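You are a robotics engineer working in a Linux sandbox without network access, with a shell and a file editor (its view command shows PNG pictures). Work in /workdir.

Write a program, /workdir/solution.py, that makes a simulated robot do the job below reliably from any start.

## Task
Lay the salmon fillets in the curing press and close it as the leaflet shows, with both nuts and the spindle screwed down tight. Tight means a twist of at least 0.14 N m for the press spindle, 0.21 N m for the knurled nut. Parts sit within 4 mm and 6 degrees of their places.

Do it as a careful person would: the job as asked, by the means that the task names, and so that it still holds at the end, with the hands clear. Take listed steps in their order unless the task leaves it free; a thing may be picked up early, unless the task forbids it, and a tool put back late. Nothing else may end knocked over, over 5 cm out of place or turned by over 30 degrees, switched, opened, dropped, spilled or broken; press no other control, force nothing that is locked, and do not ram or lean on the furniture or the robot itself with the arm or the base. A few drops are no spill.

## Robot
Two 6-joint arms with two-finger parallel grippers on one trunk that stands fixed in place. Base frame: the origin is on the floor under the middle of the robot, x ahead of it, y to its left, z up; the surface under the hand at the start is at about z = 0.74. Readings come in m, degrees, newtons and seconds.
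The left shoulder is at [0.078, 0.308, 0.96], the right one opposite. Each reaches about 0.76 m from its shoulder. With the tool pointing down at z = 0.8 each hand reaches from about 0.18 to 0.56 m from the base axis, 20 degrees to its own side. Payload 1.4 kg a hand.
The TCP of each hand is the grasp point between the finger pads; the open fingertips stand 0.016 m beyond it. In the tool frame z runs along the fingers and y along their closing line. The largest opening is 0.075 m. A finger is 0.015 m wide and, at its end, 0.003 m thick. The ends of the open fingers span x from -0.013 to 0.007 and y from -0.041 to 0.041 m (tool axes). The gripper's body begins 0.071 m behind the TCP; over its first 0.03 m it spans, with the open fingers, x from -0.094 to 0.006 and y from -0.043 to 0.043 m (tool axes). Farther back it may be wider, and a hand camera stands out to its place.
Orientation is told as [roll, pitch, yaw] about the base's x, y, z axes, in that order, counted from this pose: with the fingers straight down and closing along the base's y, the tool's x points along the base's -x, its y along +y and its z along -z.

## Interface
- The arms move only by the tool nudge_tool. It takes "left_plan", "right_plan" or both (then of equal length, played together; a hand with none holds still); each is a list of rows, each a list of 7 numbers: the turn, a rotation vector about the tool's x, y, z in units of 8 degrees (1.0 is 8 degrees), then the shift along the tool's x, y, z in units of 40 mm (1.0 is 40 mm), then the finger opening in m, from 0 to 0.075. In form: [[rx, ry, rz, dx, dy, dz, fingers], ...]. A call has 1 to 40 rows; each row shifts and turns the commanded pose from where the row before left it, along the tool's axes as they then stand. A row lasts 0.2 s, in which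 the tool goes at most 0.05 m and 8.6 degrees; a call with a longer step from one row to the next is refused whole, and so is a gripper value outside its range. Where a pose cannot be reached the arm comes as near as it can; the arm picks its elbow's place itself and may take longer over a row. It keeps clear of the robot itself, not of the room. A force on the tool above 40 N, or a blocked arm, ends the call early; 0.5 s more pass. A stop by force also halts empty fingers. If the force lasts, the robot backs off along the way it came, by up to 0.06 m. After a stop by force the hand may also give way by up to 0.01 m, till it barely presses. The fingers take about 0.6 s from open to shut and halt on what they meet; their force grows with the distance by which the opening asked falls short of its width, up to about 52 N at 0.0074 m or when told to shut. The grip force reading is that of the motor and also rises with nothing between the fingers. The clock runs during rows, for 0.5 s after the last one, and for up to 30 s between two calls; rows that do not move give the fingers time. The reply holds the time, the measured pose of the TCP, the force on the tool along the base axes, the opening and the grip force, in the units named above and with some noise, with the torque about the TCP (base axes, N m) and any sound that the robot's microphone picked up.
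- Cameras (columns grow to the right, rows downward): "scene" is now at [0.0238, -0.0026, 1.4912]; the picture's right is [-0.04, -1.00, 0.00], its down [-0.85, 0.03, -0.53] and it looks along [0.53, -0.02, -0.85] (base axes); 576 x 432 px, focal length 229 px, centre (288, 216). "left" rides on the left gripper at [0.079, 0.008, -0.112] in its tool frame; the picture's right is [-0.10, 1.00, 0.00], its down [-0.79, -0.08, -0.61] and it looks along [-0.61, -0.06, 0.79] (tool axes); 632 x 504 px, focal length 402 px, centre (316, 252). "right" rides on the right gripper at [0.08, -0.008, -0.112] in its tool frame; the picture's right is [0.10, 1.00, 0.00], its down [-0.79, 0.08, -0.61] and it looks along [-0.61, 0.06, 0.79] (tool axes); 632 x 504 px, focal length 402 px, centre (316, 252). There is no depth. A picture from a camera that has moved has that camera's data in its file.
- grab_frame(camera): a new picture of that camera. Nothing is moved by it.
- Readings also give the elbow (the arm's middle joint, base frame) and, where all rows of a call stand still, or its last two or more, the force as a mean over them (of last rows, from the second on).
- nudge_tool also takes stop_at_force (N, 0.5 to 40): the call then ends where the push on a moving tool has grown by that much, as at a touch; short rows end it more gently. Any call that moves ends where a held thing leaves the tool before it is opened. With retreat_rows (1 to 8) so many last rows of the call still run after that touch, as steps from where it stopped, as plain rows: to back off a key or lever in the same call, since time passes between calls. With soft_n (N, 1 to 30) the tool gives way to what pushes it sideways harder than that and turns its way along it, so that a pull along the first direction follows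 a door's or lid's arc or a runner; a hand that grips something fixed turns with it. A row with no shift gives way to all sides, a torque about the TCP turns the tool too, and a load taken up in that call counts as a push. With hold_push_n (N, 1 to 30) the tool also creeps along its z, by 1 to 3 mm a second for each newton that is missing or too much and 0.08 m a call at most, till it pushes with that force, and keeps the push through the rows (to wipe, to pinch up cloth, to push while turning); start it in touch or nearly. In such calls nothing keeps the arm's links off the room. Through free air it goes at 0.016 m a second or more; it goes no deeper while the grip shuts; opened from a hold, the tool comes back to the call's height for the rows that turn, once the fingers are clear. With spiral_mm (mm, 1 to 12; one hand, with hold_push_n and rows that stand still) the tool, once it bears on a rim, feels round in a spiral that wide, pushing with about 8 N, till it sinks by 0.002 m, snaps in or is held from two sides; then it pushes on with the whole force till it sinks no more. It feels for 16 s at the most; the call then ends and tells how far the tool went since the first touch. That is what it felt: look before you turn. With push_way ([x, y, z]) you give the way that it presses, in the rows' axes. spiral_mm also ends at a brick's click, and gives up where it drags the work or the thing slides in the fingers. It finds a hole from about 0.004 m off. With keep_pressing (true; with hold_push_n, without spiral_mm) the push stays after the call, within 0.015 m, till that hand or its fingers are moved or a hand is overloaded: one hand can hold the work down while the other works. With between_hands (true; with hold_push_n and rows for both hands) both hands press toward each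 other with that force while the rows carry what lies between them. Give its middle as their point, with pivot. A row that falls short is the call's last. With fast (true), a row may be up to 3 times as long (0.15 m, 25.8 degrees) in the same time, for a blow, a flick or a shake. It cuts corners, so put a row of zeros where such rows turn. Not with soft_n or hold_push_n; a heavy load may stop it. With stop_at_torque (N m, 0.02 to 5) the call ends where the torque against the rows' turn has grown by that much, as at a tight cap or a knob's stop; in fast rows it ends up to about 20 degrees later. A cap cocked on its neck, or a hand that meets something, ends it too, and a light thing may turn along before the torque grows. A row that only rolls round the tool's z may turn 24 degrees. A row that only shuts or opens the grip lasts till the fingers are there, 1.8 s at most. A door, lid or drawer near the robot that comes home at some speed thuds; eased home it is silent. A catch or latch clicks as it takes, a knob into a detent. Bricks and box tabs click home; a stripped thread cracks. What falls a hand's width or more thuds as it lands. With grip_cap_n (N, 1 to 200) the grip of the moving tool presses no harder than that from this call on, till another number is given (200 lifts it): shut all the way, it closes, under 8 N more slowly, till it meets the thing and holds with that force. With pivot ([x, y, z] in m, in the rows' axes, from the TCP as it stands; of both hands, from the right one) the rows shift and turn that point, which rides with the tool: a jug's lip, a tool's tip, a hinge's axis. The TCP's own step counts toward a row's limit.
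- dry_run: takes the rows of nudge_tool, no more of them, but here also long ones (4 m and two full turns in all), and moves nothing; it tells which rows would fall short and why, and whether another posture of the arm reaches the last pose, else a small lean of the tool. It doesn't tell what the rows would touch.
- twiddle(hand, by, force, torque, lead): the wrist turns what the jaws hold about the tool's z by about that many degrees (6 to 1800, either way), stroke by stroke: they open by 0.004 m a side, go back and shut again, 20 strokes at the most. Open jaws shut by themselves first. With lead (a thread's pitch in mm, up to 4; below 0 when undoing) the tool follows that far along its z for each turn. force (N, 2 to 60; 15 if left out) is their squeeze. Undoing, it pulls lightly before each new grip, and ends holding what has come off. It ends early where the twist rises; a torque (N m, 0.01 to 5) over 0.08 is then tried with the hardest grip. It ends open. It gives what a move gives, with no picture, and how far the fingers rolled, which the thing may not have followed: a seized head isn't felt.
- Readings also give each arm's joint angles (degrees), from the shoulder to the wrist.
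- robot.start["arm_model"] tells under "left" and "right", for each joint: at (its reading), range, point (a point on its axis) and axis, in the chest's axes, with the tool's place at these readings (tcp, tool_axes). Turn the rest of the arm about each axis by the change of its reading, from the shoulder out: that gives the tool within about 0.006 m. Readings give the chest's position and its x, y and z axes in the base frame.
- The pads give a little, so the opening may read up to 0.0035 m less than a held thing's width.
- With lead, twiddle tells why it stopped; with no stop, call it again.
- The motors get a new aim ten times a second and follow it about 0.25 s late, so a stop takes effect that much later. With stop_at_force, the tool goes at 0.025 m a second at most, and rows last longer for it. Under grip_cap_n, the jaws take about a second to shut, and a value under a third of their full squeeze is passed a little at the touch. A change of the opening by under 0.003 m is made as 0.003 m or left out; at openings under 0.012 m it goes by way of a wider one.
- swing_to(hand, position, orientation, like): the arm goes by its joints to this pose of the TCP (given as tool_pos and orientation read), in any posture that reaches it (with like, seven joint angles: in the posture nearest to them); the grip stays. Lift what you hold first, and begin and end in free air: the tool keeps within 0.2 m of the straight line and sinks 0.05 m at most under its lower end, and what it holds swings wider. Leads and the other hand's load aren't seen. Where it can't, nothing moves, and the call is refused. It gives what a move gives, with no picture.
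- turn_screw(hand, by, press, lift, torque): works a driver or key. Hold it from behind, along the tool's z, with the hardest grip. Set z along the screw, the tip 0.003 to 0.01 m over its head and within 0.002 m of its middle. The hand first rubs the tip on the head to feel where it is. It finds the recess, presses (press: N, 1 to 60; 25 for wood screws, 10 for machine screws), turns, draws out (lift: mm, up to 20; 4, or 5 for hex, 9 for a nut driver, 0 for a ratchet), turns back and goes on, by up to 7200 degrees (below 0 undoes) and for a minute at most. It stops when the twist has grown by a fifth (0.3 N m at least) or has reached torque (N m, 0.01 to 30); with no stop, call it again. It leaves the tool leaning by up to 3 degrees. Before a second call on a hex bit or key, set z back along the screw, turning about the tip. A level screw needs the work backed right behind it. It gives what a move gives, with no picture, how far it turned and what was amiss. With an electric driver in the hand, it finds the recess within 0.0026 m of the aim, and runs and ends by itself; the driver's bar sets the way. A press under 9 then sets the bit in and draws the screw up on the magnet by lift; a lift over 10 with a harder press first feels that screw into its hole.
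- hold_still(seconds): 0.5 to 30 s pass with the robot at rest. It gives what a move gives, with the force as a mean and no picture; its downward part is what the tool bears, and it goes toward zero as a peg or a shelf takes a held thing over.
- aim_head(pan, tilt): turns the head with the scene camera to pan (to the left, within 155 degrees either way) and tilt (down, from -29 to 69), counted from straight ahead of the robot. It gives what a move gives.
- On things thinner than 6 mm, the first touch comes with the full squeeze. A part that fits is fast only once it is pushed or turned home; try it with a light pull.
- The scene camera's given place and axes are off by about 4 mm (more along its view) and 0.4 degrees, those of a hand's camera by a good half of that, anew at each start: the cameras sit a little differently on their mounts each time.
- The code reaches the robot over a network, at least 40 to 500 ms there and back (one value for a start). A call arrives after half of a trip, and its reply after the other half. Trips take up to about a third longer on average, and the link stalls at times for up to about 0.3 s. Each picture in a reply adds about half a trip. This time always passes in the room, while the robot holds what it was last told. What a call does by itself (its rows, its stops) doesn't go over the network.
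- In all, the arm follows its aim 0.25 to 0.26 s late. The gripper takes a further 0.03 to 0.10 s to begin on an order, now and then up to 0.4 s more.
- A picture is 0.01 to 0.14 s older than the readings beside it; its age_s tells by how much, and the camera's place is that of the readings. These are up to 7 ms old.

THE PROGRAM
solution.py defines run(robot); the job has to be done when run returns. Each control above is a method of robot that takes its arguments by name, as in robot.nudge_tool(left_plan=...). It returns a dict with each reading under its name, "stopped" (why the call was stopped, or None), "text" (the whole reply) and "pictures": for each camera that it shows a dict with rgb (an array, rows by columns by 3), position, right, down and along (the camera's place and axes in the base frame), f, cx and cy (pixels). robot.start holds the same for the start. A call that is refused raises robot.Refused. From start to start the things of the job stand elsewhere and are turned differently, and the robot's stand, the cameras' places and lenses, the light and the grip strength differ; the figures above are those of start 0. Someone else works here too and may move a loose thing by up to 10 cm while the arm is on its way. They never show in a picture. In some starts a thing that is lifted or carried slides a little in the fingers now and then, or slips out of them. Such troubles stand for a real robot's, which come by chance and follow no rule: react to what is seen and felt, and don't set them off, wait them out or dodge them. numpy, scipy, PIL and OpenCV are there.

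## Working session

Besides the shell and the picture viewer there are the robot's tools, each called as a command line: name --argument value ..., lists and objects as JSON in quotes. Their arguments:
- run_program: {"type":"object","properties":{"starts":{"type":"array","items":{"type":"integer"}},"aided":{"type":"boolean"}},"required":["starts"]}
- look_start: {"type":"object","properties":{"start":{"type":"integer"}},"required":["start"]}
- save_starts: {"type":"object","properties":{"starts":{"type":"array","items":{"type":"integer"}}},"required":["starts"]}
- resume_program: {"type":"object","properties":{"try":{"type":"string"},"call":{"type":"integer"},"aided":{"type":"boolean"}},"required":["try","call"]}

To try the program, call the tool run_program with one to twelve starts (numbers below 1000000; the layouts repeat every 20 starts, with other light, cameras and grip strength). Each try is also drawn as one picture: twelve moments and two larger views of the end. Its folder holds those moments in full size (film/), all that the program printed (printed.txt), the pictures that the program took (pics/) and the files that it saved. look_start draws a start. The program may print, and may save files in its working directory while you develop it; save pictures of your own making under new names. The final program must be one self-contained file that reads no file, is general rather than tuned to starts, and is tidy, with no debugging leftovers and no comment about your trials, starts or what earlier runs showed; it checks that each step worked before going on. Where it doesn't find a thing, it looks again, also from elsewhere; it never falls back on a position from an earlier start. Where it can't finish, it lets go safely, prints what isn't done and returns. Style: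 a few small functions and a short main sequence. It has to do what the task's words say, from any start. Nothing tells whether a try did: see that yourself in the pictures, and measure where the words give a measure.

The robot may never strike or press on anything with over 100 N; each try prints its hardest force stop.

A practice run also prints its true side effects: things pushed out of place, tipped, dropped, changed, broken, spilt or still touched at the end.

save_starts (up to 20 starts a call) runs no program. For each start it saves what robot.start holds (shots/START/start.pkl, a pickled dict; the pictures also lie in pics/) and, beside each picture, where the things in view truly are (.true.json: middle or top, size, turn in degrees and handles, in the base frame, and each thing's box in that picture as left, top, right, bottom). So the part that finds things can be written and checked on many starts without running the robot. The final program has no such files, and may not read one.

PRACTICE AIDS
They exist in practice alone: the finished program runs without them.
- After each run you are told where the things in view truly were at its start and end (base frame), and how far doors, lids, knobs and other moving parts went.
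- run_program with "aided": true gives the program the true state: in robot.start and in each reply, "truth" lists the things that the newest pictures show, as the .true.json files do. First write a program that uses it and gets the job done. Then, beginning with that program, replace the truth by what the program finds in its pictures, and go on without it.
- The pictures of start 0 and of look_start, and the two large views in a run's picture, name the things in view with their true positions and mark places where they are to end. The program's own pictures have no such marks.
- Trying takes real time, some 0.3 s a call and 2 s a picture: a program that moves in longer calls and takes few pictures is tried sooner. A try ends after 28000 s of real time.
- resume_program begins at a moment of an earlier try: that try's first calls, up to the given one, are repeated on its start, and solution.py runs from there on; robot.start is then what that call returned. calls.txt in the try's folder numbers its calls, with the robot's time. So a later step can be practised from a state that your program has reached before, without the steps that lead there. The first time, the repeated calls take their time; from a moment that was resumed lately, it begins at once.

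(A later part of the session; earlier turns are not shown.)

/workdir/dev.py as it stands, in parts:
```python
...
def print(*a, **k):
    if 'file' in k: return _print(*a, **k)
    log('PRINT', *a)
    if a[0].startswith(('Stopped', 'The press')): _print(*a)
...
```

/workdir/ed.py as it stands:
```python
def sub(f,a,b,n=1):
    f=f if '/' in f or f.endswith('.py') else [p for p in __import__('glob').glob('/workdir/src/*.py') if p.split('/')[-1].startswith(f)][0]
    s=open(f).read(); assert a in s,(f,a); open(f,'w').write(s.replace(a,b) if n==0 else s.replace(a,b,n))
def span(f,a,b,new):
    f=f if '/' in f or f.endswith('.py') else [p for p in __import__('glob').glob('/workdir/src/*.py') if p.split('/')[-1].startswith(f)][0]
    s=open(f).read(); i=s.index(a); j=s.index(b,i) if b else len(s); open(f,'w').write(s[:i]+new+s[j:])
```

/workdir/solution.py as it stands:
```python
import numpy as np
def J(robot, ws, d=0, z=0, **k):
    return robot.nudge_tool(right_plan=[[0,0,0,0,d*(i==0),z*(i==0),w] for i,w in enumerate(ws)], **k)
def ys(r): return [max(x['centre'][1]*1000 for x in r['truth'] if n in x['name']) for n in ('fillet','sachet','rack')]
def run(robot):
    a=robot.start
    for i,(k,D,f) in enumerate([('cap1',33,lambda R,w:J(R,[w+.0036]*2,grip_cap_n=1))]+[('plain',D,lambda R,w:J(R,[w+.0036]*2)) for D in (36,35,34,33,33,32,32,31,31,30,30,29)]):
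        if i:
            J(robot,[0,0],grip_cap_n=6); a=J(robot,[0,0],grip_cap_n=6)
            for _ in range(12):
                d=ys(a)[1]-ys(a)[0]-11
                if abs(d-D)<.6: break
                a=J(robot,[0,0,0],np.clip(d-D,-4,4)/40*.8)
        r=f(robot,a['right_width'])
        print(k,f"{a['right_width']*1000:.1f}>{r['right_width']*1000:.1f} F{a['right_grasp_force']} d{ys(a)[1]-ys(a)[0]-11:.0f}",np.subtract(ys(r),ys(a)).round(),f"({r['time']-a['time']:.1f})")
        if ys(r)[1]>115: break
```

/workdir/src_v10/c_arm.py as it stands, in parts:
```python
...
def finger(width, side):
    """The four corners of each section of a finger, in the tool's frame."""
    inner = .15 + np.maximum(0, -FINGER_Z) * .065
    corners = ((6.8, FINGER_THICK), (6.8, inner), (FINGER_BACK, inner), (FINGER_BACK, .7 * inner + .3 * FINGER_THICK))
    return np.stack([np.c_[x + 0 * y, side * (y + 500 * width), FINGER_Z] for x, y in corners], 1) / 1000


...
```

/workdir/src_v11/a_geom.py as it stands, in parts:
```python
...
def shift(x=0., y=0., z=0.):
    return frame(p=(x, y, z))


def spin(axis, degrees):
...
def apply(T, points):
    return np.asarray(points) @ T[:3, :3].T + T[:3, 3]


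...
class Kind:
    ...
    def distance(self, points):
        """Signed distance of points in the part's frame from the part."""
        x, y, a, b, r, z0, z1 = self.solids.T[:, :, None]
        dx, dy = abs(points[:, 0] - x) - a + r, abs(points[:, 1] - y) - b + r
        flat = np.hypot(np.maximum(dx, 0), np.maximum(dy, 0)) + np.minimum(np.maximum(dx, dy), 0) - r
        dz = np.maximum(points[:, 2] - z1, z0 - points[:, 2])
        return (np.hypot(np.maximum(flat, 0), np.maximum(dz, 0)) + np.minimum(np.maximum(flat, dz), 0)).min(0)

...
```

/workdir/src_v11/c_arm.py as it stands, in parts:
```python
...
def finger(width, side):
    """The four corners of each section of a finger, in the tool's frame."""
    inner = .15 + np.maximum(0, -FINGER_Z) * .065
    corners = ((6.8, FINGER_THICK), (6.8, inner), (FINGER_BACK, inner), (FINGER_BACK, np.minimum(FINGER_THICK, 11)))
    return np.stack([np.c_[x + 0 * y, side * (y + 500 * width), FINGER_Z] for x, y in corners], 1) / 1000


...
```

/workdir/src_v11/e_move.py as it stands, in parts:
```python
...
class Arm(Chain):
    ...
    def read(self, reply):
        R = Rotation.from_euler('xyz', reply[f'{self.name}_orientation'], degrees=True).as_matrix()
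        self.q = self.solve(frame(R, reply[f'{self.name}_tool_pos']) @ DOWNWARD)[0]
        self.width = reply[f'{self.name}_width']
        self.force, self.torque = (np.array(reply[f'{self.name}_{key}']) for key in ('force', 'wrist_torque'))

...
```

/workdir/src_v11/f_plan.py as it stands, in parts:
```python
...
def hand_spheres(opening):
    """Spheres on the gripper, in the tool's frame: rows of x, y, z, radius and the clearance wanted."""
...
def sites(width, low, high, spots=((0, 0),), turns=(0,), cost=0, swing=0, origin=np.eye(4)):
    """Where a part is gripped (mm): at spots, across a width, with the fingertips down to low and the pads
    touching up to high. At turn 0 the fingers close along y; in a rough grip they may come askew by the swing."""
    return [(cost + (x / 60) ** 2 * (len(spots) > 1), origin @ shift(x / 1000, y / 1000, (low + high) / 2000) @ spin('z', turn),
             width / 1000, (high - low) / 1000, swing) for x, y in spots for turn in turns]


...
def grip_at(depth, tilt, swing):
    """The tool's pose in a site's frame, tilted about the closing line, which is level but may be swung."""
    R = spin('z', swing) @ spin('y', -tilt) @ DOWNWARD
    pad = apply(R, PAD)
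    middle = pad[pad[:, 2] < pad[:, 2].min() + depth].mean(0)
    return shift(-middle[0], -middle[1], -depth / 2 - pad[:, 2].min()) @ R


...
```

```bash
cd /workdir && for r in 026 027 028 029 030 031 032 033; do for d in $(ls -dv runs/${r}_start* 2>/dev/null); do [ -f $d/log.txt ] && echo -n "${d#runs/0}:f$(grep -ac 'TAKE fillet' $d/log.txt)s$(grep -ac 'TAKE sachet' $d/log.txt)t$(grep -a PRINT $d/log.txt | grep -ac -E '\] PRINT (juniper|salmon)') " | sed 's/_start/:/'; done; echo; done; sed -n 1,262p src/f_plan.py
```

```text
26:4:f3s5t3 26:6:f2s1t0 26:7:f4s1t1 26:8:f2s1t0 26:10:f3s1t1 26:11:f7s0t12 26:12:f4s1t1 26:13:f2s1t0 26:14:f3s1t1 26:15:f2s1t0 26:16:f0s0t16 26:17:f7s8t16 
27:7:f0s0t0 27:8:f0s0t0 27:12:f0s0t0 27:14:f0s0t0 27:18:f0s0t0 27:19:f0s0t0 
28:7:f0s0t0 28:8:f0s0t0 28:12:f0s0t0 28:19:f0s0t0 
29:2:f0s0t0 29:4:f0s0t0 29:7:f0s0t0 29:14:f0s0t0 29:15:f0s0t0 29:19:f0s0t0 
30:5:f2s1t0 30:6:f2s1t0 30:7:f2s1t0 30:10:f3s1t0 30:11:f3s1t1 30:12:f2s1t0 30:13:f2s1t0 30:14:f2s1t0 30:16:f3s2t0 30:17:f2s1t0 30:18:f2s1t0 30:19:f2s1t0 
31:0:f0s0t0 31:1:f0s0t0 31:2:f0s0t0 31:4:f0s0t0 31:6:f0s0t0 31:8:f0s0t0 31:9:f0s0t0 31:13:f0s0t0 31:14:f0s0t0 31:16:f0s0t0 31:17:f0s0t0 31:18:f0s0t0 
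32:0:f0s0t0 32:1:f0s0t0 32:4:f0s0t0 32:6:f0s0t0 32:8:f0s0t0 32:9:f0s0t0 32:13:f0s0t0 32:14:f0s0t0 32:16:f0s0t0 32:17:f0s0t0 32:18:f0s0t0 32:26:f0s0t0 
33:0:f2s1t0 33:1:f3s2t1 33:2:f4s1t1 33:9:f3s1t0 33:103:f3s1t0 33:104:f2s2t0 33:106:f5s1t2 33:108:f5s1t1 33:111:f5s2t2 33:113:f2s1t0 33:115:f3s1t0 33:118:f2s1t0 


# ---------------------------------------------------------------- clearance and routes

@functools.cache
def hand_spheres(opening):
    """Spheres on the gripper, in the tool's frame: rows of x, y, z, radius and the clearance wanted."""
    points = [*skin_of(slab(100, 86, -90, -71, '', x=-44).size, .013)]
    for sections in (finger(opening, side) for side in ENDS):
        for a, b, c, d in [*sections, *(sections[1:] + sections[:-1]) / 2]:
            count = 2 + int((a - d)[0] / .009)
            points += [*np.linspace(a, d, count), *np.linspace(b, c, count)]
    spheres = np.vstack([np.c_[points, np.zeros(len(points))],
                         np.linspace([-.044, 0, -.115, .03], [-.044, 0, -.166, .03], 4),
                         np.linspace([-.015, 0, -.115, .008], [.07, 0, -.112, .008], 8),
                         [[.08, y, -.112, .017] for y in (-.008, .008)]])
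    return np.c_[spheres, .002 + .045 * np.minimum(norm(spheres[:, :3] - [0, 0, .016], axis=1), .2)]


def spine(links):
    """Points along the middle of the forearm, the wrist and the hand."""
    return np.vstack([apply(links[2], np.linspace([.06, 0, .06], [.22, 0, .06], 6)), apply(links[3], [[0, 0, 0], [0, 0, -.04]]),
                      apply(links[4], [[.03, 0, 0], [.06, 0, 0]]),
                      apply(links[6], [[-.044, 0, -.14], [-.044, 0, -.08], [0, 0, 0], [.05, 0, -.112]])])


class Space:
    """An arm's obstacles: the table, the parts, the robot's trunk, and the other arm if it stays beside.
    One part may be left out, or taken to lie at another pose."""

    def __init__(self, world, arm, without=None, at=None, beside=False):
        bodies = [(thing.kind, thing.pose) for thing in world.things if thing is not without and thing.carrier is not arm]
        bodies += [] if at is None else [(without.kind, at)]
        self.arm, self.bodies = arm, [(kind, T[:3, 3], inv(T)) for kind, T in bodies]
        self.other = np.vstack([spine(arm.other.links(q)) for q in (arm.other.q, *arm.other.ahead)]) if beside else 9 * UP

    def gaps(self, spheres):
        """The distance to the table and to each near part, as a share of what is wanted. Fillets and rack give a little."""
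        points, radii, wanted = spheres[:, :3], spheres[:, 3], spheres[:, 4]
        low, high = points.min(0), points.max(0)
        gaps = [((points[:, 2] - TABLE - radii) / wanted).min()]
        for kind, centre, back in self.bodies:
            if norm(centre - np.clip(centre, low, high)) < kind.radius + .06:
                local = apply(back, points)
                k = (abs(local - kind.box[0]) - kind.box[1]).max(1) < radii + 3 * wanted
                if k.any():
                    gaps.append(((kind.distance(local[k]) + .002 * (kind in (FILLET, RACK)) - radii[k]) / wanted[k]).min())
        return np.array(gaps)

    def clearances(self, q, opening, load=None):
        """The same for the whole arm and its load. The fingertips may all but brush the ground."""
        links = shift(z=.002) @ self.arm.stance() @ self.arm.links(q + self.arm.slack(q))
        hand, middle = hand_spheres(round(opening, 3)), spine(links)
        spheres = [np.c_[apply(links[6], hand[:, :3]), hand[:, 3:]], np.c_[middle[:10], np.tile([.036, .01], (10, 1))]]
        if load:
            skin = apply(load.place, load.kind.skin)
            spheres.append(np.c_[apply(links[6], skin), 0 * skin[:, 0], .004 + .04 * norm(skin, axis=1)])
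        apart = norm(middle[:, None] - self.other, axis=-1).min()
        x, y, z = spheres[0][:, :3].T
        trunk = min(np.hypot(x - .06, abs(y) - .3)[z < 1.05].min(initial=1) - .13, x[z < .9].min(initial=1) - .17)
        return np.r_[self.gaps(np.vstack(spheres)), (apart - .13) / .015, trunk / .015]

    def room(self, path, opening, load):
        return min((self.clearances(q, opening, load).min() for q in path), default=9)

    def crowding(self, q, opening):
        """The cost of a posture for its want of room, and for being like one that the arm has failed to reach."""
        gaps, failures = self.clearances(q, opening), sum(abs(q - failed).max() < 10 for failed in self.arm.failed)
        return (np.maximum(0, 2.5 - gaps) ** 3).sum() / 4 + 3 * failures if gaps.min() > .4 else np.inf

    def open_above(self, T, opening, load):
        path = climb(self.arm, T, max(TABLE + .22, T[2, 3] + .04))
        return path is not None and self.room(path, opening, load) > .45


def strain(q):
    """The cost of a posture near the arm's limits."""
    if q is None:
        return np.inf
    return (max(0, 50 - q[2]) / 25) ** 2 + (q[5] / 120) ** 2 * .3 + (q[5] / 120) ** 8 + ((q[4] - 90) / 80) ** 4 + (q[3] / 90) ** 8


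def climb(arm, T, z):
    """Joint angles on the way from T up to the height z. Where the reach ends, the hand tips outward, then draws back."""
    path, give = [], 0
    outward = shift(*T[:3, 3]) @ spin('z', heading(T[:3, 3] - arm.shoulder))
    for rise in np.linspace(0, z - T[2, 3], 2 + int((z - T[2, 3]) / .02))[1:] if z > T[2, 3] else []:
        while True:
            q = arm.joints(outward @ shift(-.005 * max(0, give - 12), 0, rise) @ spin('y', -1.5 * min(give, 12)) @ inv(outward) @ T)
            if q is not None and q[2] > 19 + min(8, 70 * rise):
                break
            if (give := give + 1) > 50:
                return None
        path.append(q)
    return path


def above(arm, T, height):
    """The pose that the arm comes to when it climbs from T."""
    path = climb(arm, T, T[2, 3] + height)
    if path is None:
        raise Trouble(f'the {arm.name} arm cannot reach that far')
    return arm.true_pose(path[-1]) if path else T


def route(world, arm, goal, opening, margin=1., bend=(0, 0, 0)):
    """The lowest clear way to a pose: the legs up, across and down, each as joint angles and a step.
    On the way across, the shoulder, elbow and wrist may bend aside by some degrees."""
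    space, end, best = Space(world, arm, beside=True), arm.joints(goal), (-np.inf, None)
    if end is None:
        raise Trouble(f'the {arm.name} arm cannot reach that far')
    openings = arm.width, max(arm.width, opening), max(arm.width * bool(arm.load), opening)
    up, down = [], []
    for z in TABLE + np.array([0, .09, .13, .17, .21, .25, .29, .33]):
        up, down = climb(arm, arm.tool, z) or up, climb(arm, goal, z) or down
        a, b = [arm.q, *up][-1], [end, *down][-1]
        t = np.linspace(0, 1, 3 + int((abs(b - a).max() + norm(bend)) / 2.5))[:, None]
        across = a + t * (b - a) + np.sin(np.pi * t) * np.r_[0, bend, 0, 0]
        legs = up, list(np.clip(across, *JOINT_RANGE)), [end, *down][-2::-1]
        rooms = [space.room(leg, width, arm.load) for leg, width in zip(legs, openings)]
        worth = min(rooms[1], 2.5 * rooms[2], 2.5) + min(3 * rooms[0], 1)
        least = min(margin, space.room([a], openings[1], arm.load) - .1)
        if rooms[1] > least and rooms[2] > .4 * margin and worth > best[0] + .05:
            best = worth, [(leg, top * np.clip(room / 2, .4, 1)) for leg, room, top in zip(legs, rooms, (.025, .04, .025))]
        if worth == 3.5:
            break
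    if best[1] is None:
        raise Trouble(f'the {arm.name} arm has no clear way')
    return best[1] if best[1][2][0] else best[1][:2]


# ---------------------------------------------------------------- grips

def sites(width, low, high, spots=((0, 0),), turns=(0,), cost=0, swing=0, origin=np.eye(4)):
    """Where a part is gripped (mm): at spots, across a width, with the fingertips down to low and the pads
    touching up to high. At turn 0 the fingers close along y; in a rough grip they may come askew by the swing."""
    return [(cost + (x / 60) ** 2 * (len(spots) > 1), origin @ shift(x / 1000, y / 1000, (low + high) / 2000) @ spin('z', turn),
             width / 1000, (high - low) / 1000, swing) for x, y in spots for turn in turns]


HOVER = .035
PAD = np.array([(x, 0, z) for z in range(-4, 17, 2) for x in np.linspace(np.interp(-z, -FINGER_Z, FINGER_BACK), 6.8, 5)]) / 1000
TILTS = (-30, -15, 0, 10, 20, 30, 38, 45, 50, 54, 58)
SITES = {
    DISH: sites(2.5, 12, 36, [(x, 57.75) for x in (-30, 0, 30)], (0, 180)) + sites(2.5, 12, 36, [(90.75, 0)], (90, 270), 1),
    RACK: sites(3, 32, 58, [(84.2, 0)], (90, 270)) + sites(32, 32, 58, [(84.2, 0)], (0, 180), 1),
    SACHET: [site for low in (3, 6, 8)
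             for site in sites(22, low, 16, [(x, 0) for x in (-12, 0, 12)], cost=(low / 6) ** 2, swing=42)],
    FILLET: [site for x in (0, -8, 8, -12, 12) for low in (4, 8, 12) if abs(x) + low < 22
             for site in sites(48, low, 24, [(x, 0)], cost=(x / 7) ** 2 + low / 8, swing=42)],
    LEMON: sites(41.6, 3, 10), CUCUMBER: sites(41.6, 3, 10), CAP: sites(37, 2, 14),
    PLATE: sites(27.5, 10, 26, turns=range(0, 180, 15)),
    BEAM: sites(38, 2, 20, [(x, 0) for x in (-95, -75, -50, -25, 0, 25, 50, 75, 95)]),
    COLLAR: sites(28, 1.5, 9), NUT: sites(30, 4, 16), SPINDLE: sites(47, 60, 75, turns=(0, 15, 30, 45))}
# The same for parts on their side or head, counted from the ground under them.
SIDE_SITES = {kind: sites(width, low, low + 14, [(0, 0), (4, 0)], (0, 180))
              for kind, width, low in ((CAP, 37, 11), (COLLAR, 28, 7), (NUT, 30, 8))}
SIDE_SITES[SPINDLE] = sites(47, 14, 34, [(5, 0)], (0, 180))
HEAD_SITES = {CAP: sites(37, 2, 14), NUT: sites(30, 1.5, 11), SPINDLE: sites(11.5, 48, 64, turns=(0, 15, 30, 45))}
# To fetch a spindle that lies far off, its shaft and the faces of its knob will do.
KNOB = LYING @ shift(z=.0666) @ spin('y', -90)
FETCH_SITES = [site for x, low, cost in ((-30, 7, 0), (-40, 5, 1), (-48, 3, 3))
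               for site in sites(11.5, low, low + 11, [(x, 0)], (0, 180), cost, 42)]
FETCH_SITES += [site for side in ENDS for y, low in ((14, 6), (9, 11))
                for site in sites(15, low, low + 8, [(0, side * y)], (-90 * side,), 2, 42, KNOB)]


class Grip(collections.namedtuple('Grip', 'cost arm site tool width depth slant final opening', defaults=(0, None, None))):
    """Site and tool count from the thing, final is the tool's pose counted from the seat.
    Fingers that come askew need the slant on top of the width."""

    def fits(self, opening):
        return min(.75 * self.width, self.width - .0014) < opening < self.width + self.slant + .005


@functools.cache
def grip_at(depth, tilt, swing):
    """The tool's pose in a site's frame, tilted about the closing line, which is level but may be swung."""
    R = spin('z', swing) @ spin('y', -tilt) @ DOWNWARD
    pad = apply(R, PAD)
    middle = pad[pad[:, 2] < pad[:, 2].min() + depth].mean(0)
    return shift(-middle[0], -middle[1], -depth / 2 - pad[:, 2].min()) @ R


def way_down(kind, pose, tool, tips=(0,)):
    """How a thing that is taken from this pose, with the tool's pose counted from it, is best laid on the table:
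    how often it then still has to be turned over, its pose there, and that in which it is let go, which may be tipped."""
    rests, hand, turns = (kind.rests[0], *kind.tumbles), hand_spheres(.03), np.array([spin('z', a) for a in range(0, 360, 5)])
    for needed, rest in enumerate(rests[:1 + np.argmin([abs(lean(rest) - lean(pose)) for rest in rests])]):
        ups = (rest @ turns @ tool)[:, 2]
        rest = rest @ turns[np.argmin(abs(ups[:, 1]) + ups[:, 2]) * sideways(rest)]
        for tip in tips:
            T = rest @ tool @ spin('y', tip) @ inv(tool)
            T = shift(*(apply(rest, kind.box[0]) - apply(T, kind.box[0]))[:2], -apply(T, kind.skin)[:, 2].min() * bool(tip)) @ T
            if (apply(T @ tool, hand[:, :3])[:, 2] - hand[:, 3] - .6 * hand[:, 4]).min() > -.002:
                return needed, rest, T
    return needed, rest, rest


def grips(arms, kind, pose, rough=False):
    """Ways to hold a thing that lies at this pose, cheapest first. Rough ones serve to fetch it or to turn it over."""
    rest, places, tilts, found = kind.rest_like(pose), SITES[kind], TILTS, []
    tumbled = lean(rest) > lean(kind.rests[0]) + 1
    if lean(rest):
        places = SIDE_SITES[kind] + FETCH_SITES * (rough and kind is SPINDLE) if sideways(rest) else HEAD_SITES[kind]
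        tilts += (62, 65, -38, -42, -45, -50, -58) if tumbled else (62, 65)
    for (cost, site, width, depth, most), tilt, swing in itertools.product(places, tilts, (0, -15, 15, -30, 30, -42, 42)):
        if abs(swing) <= most * rough:
            tool = inv(rest) @ site @ grip_at(depth, tilt, swing)
            cost += (tilt / 45) ** 2 + (tilt < 0) + (swing / 15) ** 2 + (rough and tumbled and 8 * way_down(kind, pose, tool)[0])
            found += [Grip(cost, arm, inv(rest) @ site, tool, width, depth, .0004 * abs(swing)) for arm in arms]
    return sorted(found, key=lambda grip: grip.cost)


def best_pose(space, poses, openings, spares, limit=30):
    """The cheapest of these tool poses that has room, and reach for some spare moves: cost, index, opening."""
    arm, best = space.arm, (limit, None, None)
    for cost, i, q in sorted((strain(q), i, q) for i, q in enumerate(map(arm.joints, poses))):
        if cost >= best[0]:
            break
        if all(arm.joints(spare @ poses[i]) is not None for spare in spares):
            best = min([best] + [(cost + space.crowding(q, opening), i, opening) for opening in openings], key=lambda b: b[0])
    return best


def placings(world, arms, thing, pose, task):
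    """The grips of a thing that lies at this pose which can bring it to its seat, cheapest and untried first."""
    goal, spaces, found = task.goal(), {arm: Space(world, arm, thing) for arm in arms}, []
    turns = [spin('z', turn) for turn in range(0, 360, 180 if thing.kind.period == 180 else 15)]
    swings = [goal @ spin('z', turn) @ inv(goal) @ shift(.003, 0, 0) for turn in (-30, -60) if thing.kind is NUT]
    spares = [shift(.006, 0, task.hover), *swings]
    spares += [shift(.004, 0, task.hover) @ goal @ spin('y', 4 * end) @ inv(goal) for end in ENDS if thing.kind is BEAM]
    for grip in grips(arms, thing.kind, pose):
        space, load = spaces[grip.arm], Thing(thing.kind, inv(grip.tool))
        cost, i, _ = best_pose(space, [goal @ turn @ grip.tool for turn in turns], [grip.width + .003], spares)
        if i is not None and space.open_above(shift(z=task.hover) @ goal @ turns[i] @ grip.tool, grip.width, load):
            final = turns[i] @ grip.tool
            cost += sum(space.crowding(grip.arm.joints(move @ goal @ final), grip.width) for move in swings)
            cost += 2 * sum(arm is grip.arm and np.allclose(tried, final, atol=.01) for arm, tried in task.tried)
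            found.append(grip._replace(cost=grip.cost + cost, final=final))
    return sorted(found, key=lambda grip: grip.cost)


def choose(world, thing, pose, options, limit=30):
    """The best of these grips that can take the thing where it lies, if any."""
    spaces, best = {arm: Space(world, arm, thing, pose) for arm in {grip.arm for grip in options}}, None
    turns = [spin('z', turn) for turn in range(0, 360, 360 if sideways(pose) else thing.kind.period or 15)]
    spare = shift(.002, 0, .045 if thing.kind is SPINDLE and lean(pose) < 45 else .02)
    for grip in itertools.takewhile(lambda grip: grip.cost < limit, options):
        space, openings = spaces[grip.arm], [min(grip.width + grip.slant + gap, OPEN) for gap in (.0045, .007, .013, .022)]
        cost, i, opening = best_pose(space, [pose @ turn @ grip.tool for turn in turns], openings, [spare], limit - grip.cost)
        if i is not None and space.open_above(pose @ turns[i] @ grip.tool, opening, None):
            limit = grip.cost + cost
            best = grip._replace(cost=limit, site=turns[i] @ grip.site, tool=turns[i] @ grip.tool, opening=opening)
    return best


# ---------------------------------------------------------------- handier places

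def awkward(arm, kind, T):
    """The cost of a place on the table: things lie best at a handy distance, pointing at the shoulder."""
    way = T[:3, 3] - arm.shoulder
```

```bash
cd /workdir && python3 audit.py 30 | cut -c1-220; python3 audit.py 33 | cut -c1-220;  python3 audit.py 35 | cut -c1-220 | grep -E "^ *(123|125|127|134|137)"
```

```text
5 dis 1.4 rac 2.2 sac 3.2 fil 2.1 fil 2.0 cuc 0.6 cuc 1.4 lem 2.2 lem 1.6 pla 1.4 cap 1.4 bea 1.0
6 dis 2.2 rac 1.0 sac 2.2 fil 1.4 fil 0.6 cuc 1.0 cuc 3.8 lem 1.4 lem 2.4 pla 2.2 cap 3.2 bea 1.0
7 dis 2.2 rac 1.4 sac 1.0 fil 3.0 fil 0.6 cuc 1.6 cuc 0.7 lem 1.0 lem 1.8 pla 2.2 cap 2.0 bea 1.0
10 dis 0.0 rac 2.2 sac 1.0 fil 3.4 fil 3.1 cuc 1.8 cuc 2.0 lem 0.3 lem 0.3 pla 1.0 cap 1.0 bea 1.0
11 dis 1.0 rac 1.4 sac 1.0 fil 1.1 fil 1.0 cuc 0.7 cuc 0.4 lem 3.6 lem 0.6 pla 2.0 cap 2.0 bea 1.0
12 dis 1.4 rac 1.0 sac 3.2 fil 3.0 fil 3.0 cuc 0.9 cuc 1.0 lem 2.7 lem 1.4 pla 2.2 cap 2.2 bea 1.0
13 dis 1.4 rac 1.4 sac 3.0 fil 2.2 fil 1.1 cuc 3.8 cuc 0.6 lem 0.7 lem 3.5 pla 1.4 cap 2.2
14 dis 1.0 rac 1.0 sac 0.0 fil 0.0 fil 2.0 cuc 1.0 cuc 0.0 lem 1.4 lem 1.0 pla 1.0 cap 2.0 bea 1.4
16 dis 1.4 rac 0.0 sac 1.4 fil 0.4 fil 0.6 cuc 0.8 cuc 1.0 lem 1.0 lem 2.2 pla 2.2 cap 2.2 bea 0.0
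17 dis 1.4 rac 2.2 sac 1.4 fil 1.0 fil 1.3 cuc 1.3 cuc 1.4 lem 1.8 lem 1.6 pla 1.0 cap 0.0 bea 1.0
18 dis 0.0 rac 1.0 sac 1.0 fil 1.9 fil 0.3 cuc 1.4 cuc 1.0 lem 3.3 lem 2.2 pla 1.0 cap 1.0 bea 0.0
19 dis 1.4 rac 3.0 sac 3.0 fil 3.1 fil 1.2 cuc 0.9 cuc 1.8 lem 1.0 lem 2.4 pla 1.0 cap 1.0 bea 1.0
0 dis 2.2 rac 1.4 sac 2.2 fil 2.4 fil 0.6 cuc 1.6 cuc 0.6 lem 1.4 lem 2.4 pla 3.6 cap 3.6 bea 0.0
1 dis 2.2 rac 3.2 sac 2.0 fil 1.4 fil 1.4 cuc 3.2 cuc 1.4 lem 0.0 lem 2.2 pla 2.0 cap 2.2 bea 0.0
2 dis 2.2 rac 1.4 sac 1.0 fil 3.2 fil 2.8 cuc 2.5 cuc 1.5 lem 0.6 lem 1.8 pla 1.4 cap 2.2 bea 1.0
9 dis 1.4 rac 3.0 sac 1.4 fil 1.2 fil 2.5 cuc 0.6 cuc 0.9 lem 1.9 lem 1.4 pla 1.0 cap 1.0 bea 1.0
103 dis 0.0 rac 2.2 sac 7.8 fil 4.8 fil 1.3 cuc 1.6 cuc 0.9 lem 0.9 lem 0.5 pla 4.5 cap 5.1 bea 0.0
104 dis 1.4 rac 3.6 sac 6.7 fil 5.2 fil 5.9 cuc 6.8 cuc 9.2 lem 5.5 lem 7.2 pla 14.0 cap 13.0 bea 1.4
106 dis 1.0 rac 2.8 sac 1.0 fil 2.0 fil 1.4 cuc 1.0 cuc 2.2 lem 1.4 lem 2.2 pla 3.2 cap 4.1 bea 1.0
108 dis 2.2 rac 4.1 sac 3.0 fil 3.0 fil 1.1 cuc 1.3 cuc 1.4 lem 1.2 lem 1.4 pla 0.0 cap 0.0 bea 0.0
111 dis 1.4 rac 3.0 sac 6.7 fil 2.4 fil 3.0 cuc 2.1 cuc 2.4 lem 2.4 lem 1.9 pla 3.6 cap 3.6 bea 1.4
113 dis 1.0 rac 2.2 sac 1.4 fil 2.0 fil 1.4 cuc 1.8 cuc 0.9 lem 0.3 lem 2.3 pla 1.0 cap 1.0 bea 0.0
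115 dis 2.0 rac 1.4 sac 2.0 fil 3.5 fil 0.8 cuc 0.5 cuc 2.2 lem 1.0 lem 0.9 pla 2.2 cap 2.2 bea 1.4
118 dis 0.0 rac 1.4 sac 1.0 fil 1.0 fil 1.0 cuc 1.4 cuc 2.0 lem 1.4 lem 1.4 pla 1.4 cap 1.4 bea 0.0
123 dis 2.2 rac 2.2 sac 2.2 fil 3.8 fil 1.1 cuc 4.4 cuc 3.0 lem 3.2 lem 1.5 pla 2.2 cap 2.2 bea 1.4
125 dis 1.0 rac 2.2 sac 1.4 fil 3.0 fil 1.4 cuc 1.0 cuc 1.0 lem 2.6 lem 1.0 pla 2.2 cap 2.8 bea 1.0
127 dis 2.0 rac 2.0 sac 0.0 fil 1.7 fil 4.2 cuc 1.8 cuc 1.2 lem 1.4 lem 1.6 pla 1.4 cap 1.4 bea 1.4
134 dis 1.0 rac 1.4 sac 1.0 fil 2.0 fil 1.0 cuc 1.0 cuc 0.0 lem 1.4 lem 0.0 pla 1.0 cap 2.2 bea 1.4
137 dis 1.0 rac 2.2 sac 2.2 fil 1.3 fil 0.2 cuc 1.3 cuc 1.0 lem 2.3 lem 0.4 pla 0.0 cap 0.0 bea 1.0
```

```bash
cd /workdir && sed '/DEV HARNESS/,$d' runs/030_start5/solution.py | tail -n +2 > /tmp/r30.py; cat src/*.py > /tmp/now.py; python3 - <<'E'
import ast
def defs(f):
    s=open(f).read(); t=ast.parse(s); out={}
    for n in t.body:
        if isinstance(n,ast.ClassDef):
            for m in n.body: out[n.name+'.'+getattr(m,'name',ast.unparse(m)[:12])]=ast.unparse(m)
        else: out[getattr(n,'name',ast.unparse(n).split('=')[0][:20])]=ast.unparse(n)
    return out
a,b=defs('/tmp/r30.py'),defs('/tmp/now.py')
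print('changed',[k for k in b if k in a and a[k]!=b[k]]); print('new',[k for k in b if k not in a]); print('gone',[k for k in a if k not in b])
for k in ('lower','sink','release','put','take','Arm.let_go','Space.gaps','finger','Chain.__init__','Chain.slack','Chain.true_pose','Chain.SIGMA = np.r','SOFT '):
    if k in a and a[k]!=b.get(k): print(a[k])
E
grep -A3 "SACHET: \[" /tmp/r30.py
```

```text
changed ['slab', 'edges_of', "Kind.'A sort of p", 'Kind.__init__', 'Kind.stances', 'DISH ', 'SACHET ', 'CAP ', 'COLLAR ', 'NUT ', 'SPINDLE ', 'Thing.__init__', 'View.__init__', 'View.edges', 'View.fit', 'finger', 'Chain."An arm\'s ki', 'Chain.SIGMA = np.r', 'Chain.__init__', 'Chain.weight', 'Chain.slack', 'Chain.stance', 'Chain.joints', 'Chain.sensitivity', 'CREDITS ', 'World.rested', 'World.attach', 'World.unrest', 'World.match', 'World.measure', 'World.review', 'World.places', 'World.find', 'Arm.send', 'Arm.follow', 'Arm.travel', 'Arm.slope', 'Arm.trim', 'Space.gaps', 'sites', 'SITES ', 'grips', 'choose', 'awkward', 'elbow_room', 'free_spot', 'touches', 'pulls', 'trail', 'clear_pulls', 'SOFT ', 'confirm', 'inspect', 'release', 'lower', 'put', 'put_back', 'draw', 'still_held', 'widest_sweep', 'Task."A part\'s se', 'Task.__init__', 'Task.tolerance', 'leaflet', 'install', 'run']
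new ['sideways', 'bearing', 'Kind.rest_like', 'on_rim', 'on_head', 'Chain.shifting', 'Chain.fade', 'Chain.shake', 'slides', 'SIDE_SITES ', 'SIDE_SITES[SPINDLE] ', 'HEAD_SITES ', 'KNOB ', 'FETCH_SITES ', 'FETCH_SITES +', 'way_down', 'FITTED, LAID ', 'LEEWAY ', 'Task.reopen', 'withdraw', 'examine', 'still_in_place', 'assemble']
gone ['SWING ', 'LYING_SITES ', 'FITTED ']
def lower(cell, arm, seat, entry):
    """Lowers the load into a loose fit; where it rides on the rim, it is lifted and lined up anew."""
    thing = arm.load
    for _ in range(3):
        arm.glide(seat(entry + 0.006) @ inv(thing.place), 0.006)
        align(cell, arm, lambda: seat(entry + 0.006), 0.0013)
        if sink(cell, arm, seat) < 0.009:
            corners = apply(thing.place, CROSS * np.maximum(thing.kind.box[1], 0.02))
            return arm.trim(seat(0.002) @ inv(thing.place), corners, 0.0016)
    raise Trouble(f'the {thing.kind.name} does not go down')
def release(cell, arm, z=None):
    """Opens as far as there is room and leaves the load to rest, at the height z if that is known."""
    thing, space = (arm.load, Space(cell.world, arm))
    pose, arm.load = (thing.pose, None)
    if z is None:
        cell.world.lay(thing, pose, 2, 3)
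    else:
        cell.world.hand_over(thing, None, level(pose, z), spread((1.2, 1.2, 0.6), (0.6, 0.6, 1.5)))
    arm.let_go(arm.grip.width + max((gap for gap in (0.003, 0.005, 0.009, 0.014) if gap < 0.004 or space.clearances(arm.q, arm.grip.width + gap).min() > 0.7)))
    rise(arm)
def put(cell, arm, task):
    """Lowers the load to its seat while the other hand watches."""
    thing, turn = (arm.load, arm.grip.final @ inv(arm.grip.tool))

    def seat(z):
        return shift(z=z) @ task.goal() @ turn
    cell.go(arm, seat(task.hover) @ inv(thing.place))
    check_hold(cell, arm)
    ahead = [arm.joints(seat(0) @ spin('z', turn) @ inv(thing.place)) for turn in (0, -30, -60)[:3 if thing.kind is NUT else 1]]
    arm.ahead = [q for q in ahead if q is not None]
    cell.watch(arm.other, thing)
    arm.ahead = []
    align(cell, arm, lambda: seat(task.hover), 0.0025)
    q = arm.joints(seat(0.002) @ inv(thing.place))
    if q is None or Space(cell.world, arm).clearances(q, arm.grip.width).min() < 0.3:
        raise Trouble(f'the {thing.kind.name} has shifted in the hand')
    if thing.kind is NUT:
        start_thread(cell, arm, seat)
        return release(cell, arm, thing.pose[2, 3])
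    (thread if thing.kind in FITTED else lower)(cell, arm, seat, task.entry)
    release(cell, arm, seat(0)[2, 3])
    cell.look(arm.other)
def gaps(self, spheres):
    """The distance to the table and to each near part, as a share of what is wanted. A fillet gives a little."""
    points, radii, wanted = (spheres[:, :3], spheres[:, 3], spheres[:, 4])
    low, high = (points.min(0), points.max(0))
    gaps = [((points[:, 2] - TABLE - radii) / wanted).min()]
    for kind, centre, back in self.bodies:
        if norm(centre - np.clip(centre, low, high)) < kind.radius + 0.06:
            local = apply(back, points)
            k = (abs(local - kind.box[0]) - kind.box[1]).max(1) < radii + 3 * wanted
            if k.any():
                gaps.append(((kind.distance(local[k]) + 0.002 * (kind is FILLET) - radii[k]) / wanted[k]).min())
    return np.array(gaps)
def finger(width, side):
    """The four corners of each section of a finger, in the tool's frame."""
    inner = 0.15 + np.maximum(0, -FINGER_Z) * 0.065
    corners = ((6.8, FINGER_THICK), (6.8, inner), (FINGER_BACK, inner), (FINGER_BACK, 0.7 * inner + 0.3 * FINGER_THICK))
    return np.stack([np.c_[x + 0 * y, side * (y + 500 * width), FINGER_Z] for x, y in corners], 1) / 1000
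def __init__(self, name, belief):
    belief.add(self, self.SIGMA)
    self.belief, self.name, self.side, self.white = (belief, name, 1 if name == 'left' else -1, None)
    self.error, self.mount = (np.zeros(len(self.SIGMA)), MOUNTS[name])
    self.shoulder = np.array([0.06, 0.3 * self.side, 0.96])
    self.q, self.width = (np.zeros(6), OPEN)
def slack(self, q):
    return np.degrees(self.error[:6] + np.r_[0, self.error[6:10] * self.weight(q), 0])
SIGMA = np.r_[np.radians([0.7, 0.7, 0.7, 3, 3, 3]), np.radians([0.1, 0.15, 0.7, 1]), spread(9, 0.6), REST]
SOFT = {FILLET: 6, LEMON: 2, CUCUMBER: 2, SACHET: 5}
    SACHET: [site for low in (3, 6, 8) for site in sites(22, low, 16, [(x, 0) for x in (-12, 0, 12)], cost=(low / 6) ** 2)],
    FILLET: [site for x in (0, -8, 8, -12, 12) for low in (4, 8, 12) if abs(x) + low < 22
             for site in sites(48, low, 24, [(x, 0)], cost=(x / 7) ** 2 + low / 8)],
    LEMON: sites(42, 3, 10), CUCUMBER: sites(41, 3, 10), CAP: sites(37, 2, 14),
```

```bash
cd /workdir && python3 - <<'E'
from ed import *
sub('c_arm',"(FINGER_BACK, np.minimum(FINGER_THICK, 11)))","(FINGER_BACK, .7 * inner + .3 * FINGER_THICK))")
sub('f_plan',"Fillets and rack give a little.","A fillet gives a little.")
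sub('f_plan',"(kind in (FILLET, RACK))","(kind is FILLET)")
E
cat src/*.py > /tmp/now.py; cd /tmp && python3 - <<'E'
from now import *
H=hand_spheres(.0495)
print(TILTS)
for x in (0,-4,-8,-12,-16):
  for low in (4,8,12,14):
    c,site,w,depth,_=sites(48,low,24,[(x,0)])[0]; row=[]
    for t in TILTS:
        T=shift(.046,0,.008)@spin('z',90)@site@grip_at(depth,t,0)
        row.append((RACK.distance(apply(T,H[:,:3]))-H[:,3]).min()*1000)
    print(x,low,np.round(row,1))
print('sachet')
H=hand_spheres(.025)
for x in (0,-12):
  for low in (3,6,8):
    c,site,w,depth,_=sites(22,low,16,[(x,0)])[0]; row=[]
    for t in TILTS:
        T=shift(0,.046,0)@site@grip_at(depth,t,0)
        row.append((FILLET.distance(apply(T,H[:,:3]))-H[:,3]).min()*1000)
    print(x,low,np.round(row,1))
E
cd /workdir; grep -a -h -E "TAKE (sachet|fillet)" runs/030_start*/log.txt | grep -v ROUGH | sed -E 's/.*TAKE (...)[a-z]* .*tilt ([-0-9]+).* at (.*)/\1 \2 \3/; s/[ .]+/ /g' | sort | uniq -c | tr '\n' ';'
```

```text
(-30, -15, 0, 10, 20, 30, 38, 45, 50, 54, 58)
0 4 [-1.  -1.  -1.  -1.  -0.6  0.1  0.8  1.4  2.2  2.4  3.7]
0 8 [-0.7 -0.6  0.  -0.6  0.2 -0.3  1.3  1.4  3.3  3.3  3.8]
0 12 [-0.6  0.6  0.6  0.6  0.6  1.9  1.9  3.3  3.3  3.3  3.9]
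0 14 [0.6 1.4 0.6 0.6 0.6 1.9 2.  3.5 3.3 3.3 3.9]
-4 4 [-1.  -1.1 -1.  -0.6 -0.6  0.8  1.7  2.4  3.3  3.7  3.7]
-4 8 [-0.7 -0.6  0.   0.8  0.2  1.9  1.8  3.3  4.1  4.6  4.8]
-4 12 [-0.6  0.6  0.6  0.6  1.9  2.1  3.4  3.3  4.2  5.   5.4]
-4 14 [0.6 1.4 0.6 0.6 2.1 2.1 4.1 3.8 4.6 5.  5.4]
-8 4 [-1.  -1.1 -0.6 -0.6  0.8  1.3  3.   3.7  3.7  3.7  3.7]
-8 8 [-0.7 -0.6  0.   0.8  1.9  2.7  3.4  5.   4.8  5.7  6.4]
-8 12 [-0.6  0.6  0.6  1.9  1.9  3.7  3.6  5.3  6.   6.1  6.4]
-8 14 [0.6 1.4 0.6 2.1 2.1 4.7 4.7 5.4 6.1 6.1 6.4]
-12 4 [-1.3 -1.1 -0.6  0.8  0.8  3.3  3.7  3.7  3.7  3.7  3.7]
-12 8 [-1.3 -0.6  0.   1.9  3.1  3.4  5.2  5.4  6.5  7.2  7.3]
-12 12 [-0.6  0.6  1.9  1.9  3.7  4.   5.9  6.1  6.6  7.3  7.3]
-12 14 [0.6 1.4 1.9 2.1 4.6 4.9 6.2 6.2 6.9 7.5 7.3]
-16 4 [-1.3 -1.1  0.8  0.8  2.8  3.7  3.7  3.7  3.7  3.7  3.7]
-16 8 [-1.3 -0.6  0.4  2.3  3.3  5.1  5.5  7.2  7.4  7.7  7.7]
-16 12 [-0.6  1.2  1.9  3.3  3.7  6.1  6.2  7.6  8.2  8.2  8.2]
-16 14 [-0.3  1.9  1.9  3.7  4.9  6.2  6.5  7.8  8.3  8.3  8.2]
sachet
0 3 [ 2.1  3.6  3.   3.   3.   2.3  0.8  0.8 -0.7 -1.3 -1.5]
0 6 [ 3.6  3.8  3.6  3.6  3.5  3.   3.   0.9  0.8  0.4 -1.3]
0 8 [4.2 4.3 3.8 3.8 3.6 3.6 3.  2.6 1.  0.8 0.3]
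-12 3 [ 2.   3.6  3.   3.   3.   2.3  0.8  0.8 -0.7 -1.3 -1.3]
-12 6 [ 3.1  3.8  3.6  3.6  3.5  3.   3.   0.9  0.8  0.4 -1.3]
-12 8 [3.8 4.3 3.8 3.8 3.6 3.6 3.  2.6 1.  0.8 0.3]
      1 fil 20 [ 0 0 16 ];      4 fil 30 [ 8 -0 18 ];     10 fil 30 [-8 0 18 ];      1 fil 38 [ 0 0 16 ];      1 fil 38 [-12 0 16 ];      4 fil 45 [ 0 0 18 ];      2 fil 45 [ 8 -0 18 ];      2 fil 45 [-8 0 16 ];      1 fil 45 [-8 0 18 ];      8 sac 10 [0 0 9 5];      1 sac 10 [12 -0 11 ];      1 sac 10 [12 -0 9 5];      2 sac 20 [0 0 9 5];      1 sac 20 [12 -0 9 5];
```

```bash
cd /workdir && python3 t95.py 35 | cut -c1-200 | tail -30; cat audit.py | head -30; grep -a -E "SEATED (fillet|cucumb|lemon)" runs/035_start123/log.txt | sed -E 's/ +/ /g' | cut -c1-60 | tr '\n' ';'; python3 audit.py 35 123 fillet cucumber | cut -c1-400
```

```text
dish 12 rms before/back/open/rise/end [1.4 0.  0.8 0.3 1.5] max [2.2 0.  1.4 1.  2.8]
rack 15 rms before/back/open/rise/end [1.5 0.  0.8 0.4 1.6] max [2.8 0.  1.4 1.  3.6]
sachet 14 rms before/back/open/rise/end [1.4 0.  0.  0.  1.4] max [2.2 0.  0.  0.  2.2]
fillet 28 rms before/back/open/rise/end [1.8 0.  1.1 0.7 1.7] max [3.1 0.  3.  2.  2.8]
cucumb 10 rms before/back/open/rise/end [1.7 0.  0.4 0.  1.5] max [2.6 0.  1.  0.  2.6]
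lemon 10 rms before/back/open/rise/end [1.5 0.  0.  0.  1.5] max [2.3 0.  0.  0.  2.3]
plate 6 rms before/back/open/rise/end [1.5 0.  0.8 0.  1.5] max [2.2 0.  1.4 0.  2.2]
cap 5 rms before/back/open/rise/end [1.8 1.3 0.4 0.  2.2] max [3.2 2.2 1.  0.  3. ]
beam 6 rms before/back/open/rise/end [1.1 0.4 0.4 0.4 1.2] max [1.4 1.  1.  1.  1.4]
"""audit.py RUN [start name]: true offsets (mm) of the parts from their seats at their last sighting; or one part's history"""
import sys,glob,pickle,numpy as np
SE={'curing dish':[(0,0)],'drain rack':[(0,0)],'juniper sachet':[(0,0)],'salmon fillet':[(46,0),(-46,0)],'cucumber slice':[(46,-23),(-46,23)],'lemon slice':[(46,23),(-46,-23)],'press plate':[(0,0)],'thrust cap':[(0,0)],'press beam':[(0,0)]}
def hist(d):
    b=None
    for f in sorted(glob.glob(d+'/rec/*.pkl')):
        T=pickle.load(open(f,'rb'))['truth'] or []
        for t in T:
            if t['name']=='press base': b=t
        if not b: continue
        a=np.radians(b['yaw']); R=np.array([[np.cos(a),np.sin(a)],[-np.sin(a),np.cos(a)]])
        for t in T:
            p=R@(np.subtract(t['centre'],b['centre'])[:2])*1000
            for i,s in enumerate(SE.get(t['name'],[])):
                if np.hypot(*(p-s))<25 and t['centre'][2]<(.88 if 'beam' in t['name'] else .84): yield int(f[-8:-4]),t['name'],i,p-s,(t['yaw']-b['yaw']+45)%90-45,t['tilt'],t['centre'][2],b
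r=int(sys.argv[1]) if __name__=='__main__' else 0
if not r: pass
elif len(sys.argv)>2:
    last={}
    for c,n,i,p,y,tl,z,b in hist(f'runs/{r:03d}_start{sys.argv[2]}'):
        if any(k in n for k in sys.argv[3:]):
            s=f'{p.round().astype(int)} y{y:.0f} t{tl} z{z*1000-740:.0f}'
            if last.get((n,i))!=s: last[n,i]=s; print(c,n.replace(' slice','').split()[-1][:4]+str(i),s,end='; ')
    print()
else:
    for d in sorted(glob.glob(f'runs/{r:03d}_start*'),key=lambda d:int(d.split('start')[1])):
        L={(n,i):(p,y,tl) for c,n,i,p,y,tl,z,b in hist(d)}
        print(d.split('start')[1],' '.join(f"{n.replace(' slice','').split()[-1][:3]} {np.hypot(*L[n,i][0]):.1f}"+(f'/y{L[n,i][1]:.0f}' if abs(L[n,i][1])>3 and 'slice' not in n and 'cap' not in n else '')+(f'/t{L[n,i][2]}' if L[n,i][2]>2 else '') for n in SE for i in (0,1) if (n,i) in L))
[192 372.7] SEATED fillet [ 0.7 -2.3 -0. ] turn -0.0 lean 0.;[268 525.9] SEATED fillet [-0.1 1.1 0. ] turn -0.3 lean 0.0;[275 546.5] SEATED fillet [ 0.3 -2.7 -0. ] turn -0.1 lean 0.;[314 614.7] SEATED cucumb [-0.4 0.3 0.1] turn 0.1 lean 0.1;[370 714.5] SEATED lemon [-1.1 0.3 0.1] turn -0.1 lean 0.1;[413 792.4] SEATED lemon [-1. -1.5 0.1] turn -0.5 lean 0.0;[456 868.6] SEATED cucumb [-0.6 1.4 0.1] turn 0.0 lean 0.0;[459 877.0] SEATED cucumb [-0.5 0.1 0.2] turn 0.4 lean 0.1;[461 884.3] SEATED lemon [-1.1 -1.4 0.1] turn -0.1 lean 0.2;[465 893.5] SEATED lemon [-1.1 -1.5 0.1] turn -0.2 lean 0.0;163 fill0 [ 0 -1] y0 t1 z82; 168 fill0 [ 2 -4] y0 t1 z71; 169 fill0 [ 2 -3] y0 t1 z71; 174 fill0 [ 2 -3] y0 t1 z70; 178 fill0 [1 0] y0 t1 z74; 181 fill0 [0 1] y0 t1 z55; 192 fill0 [-2  0] y0 t0 z49; 249 fill1 [2 0] y1 t1 z92; 254 fill1 [1 2] y1 t1 z82; 257 fill1 [2 0] y0 t0 z73; 260 fill1 [2 0] y0 t0 z50; 268 fill1 [1 1] y0 t0 z49; 292 cucu1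 [-4  1] y11 t1 z98; 294 cucu1 [-4  1] y11 t1 z97; 297 cu
```

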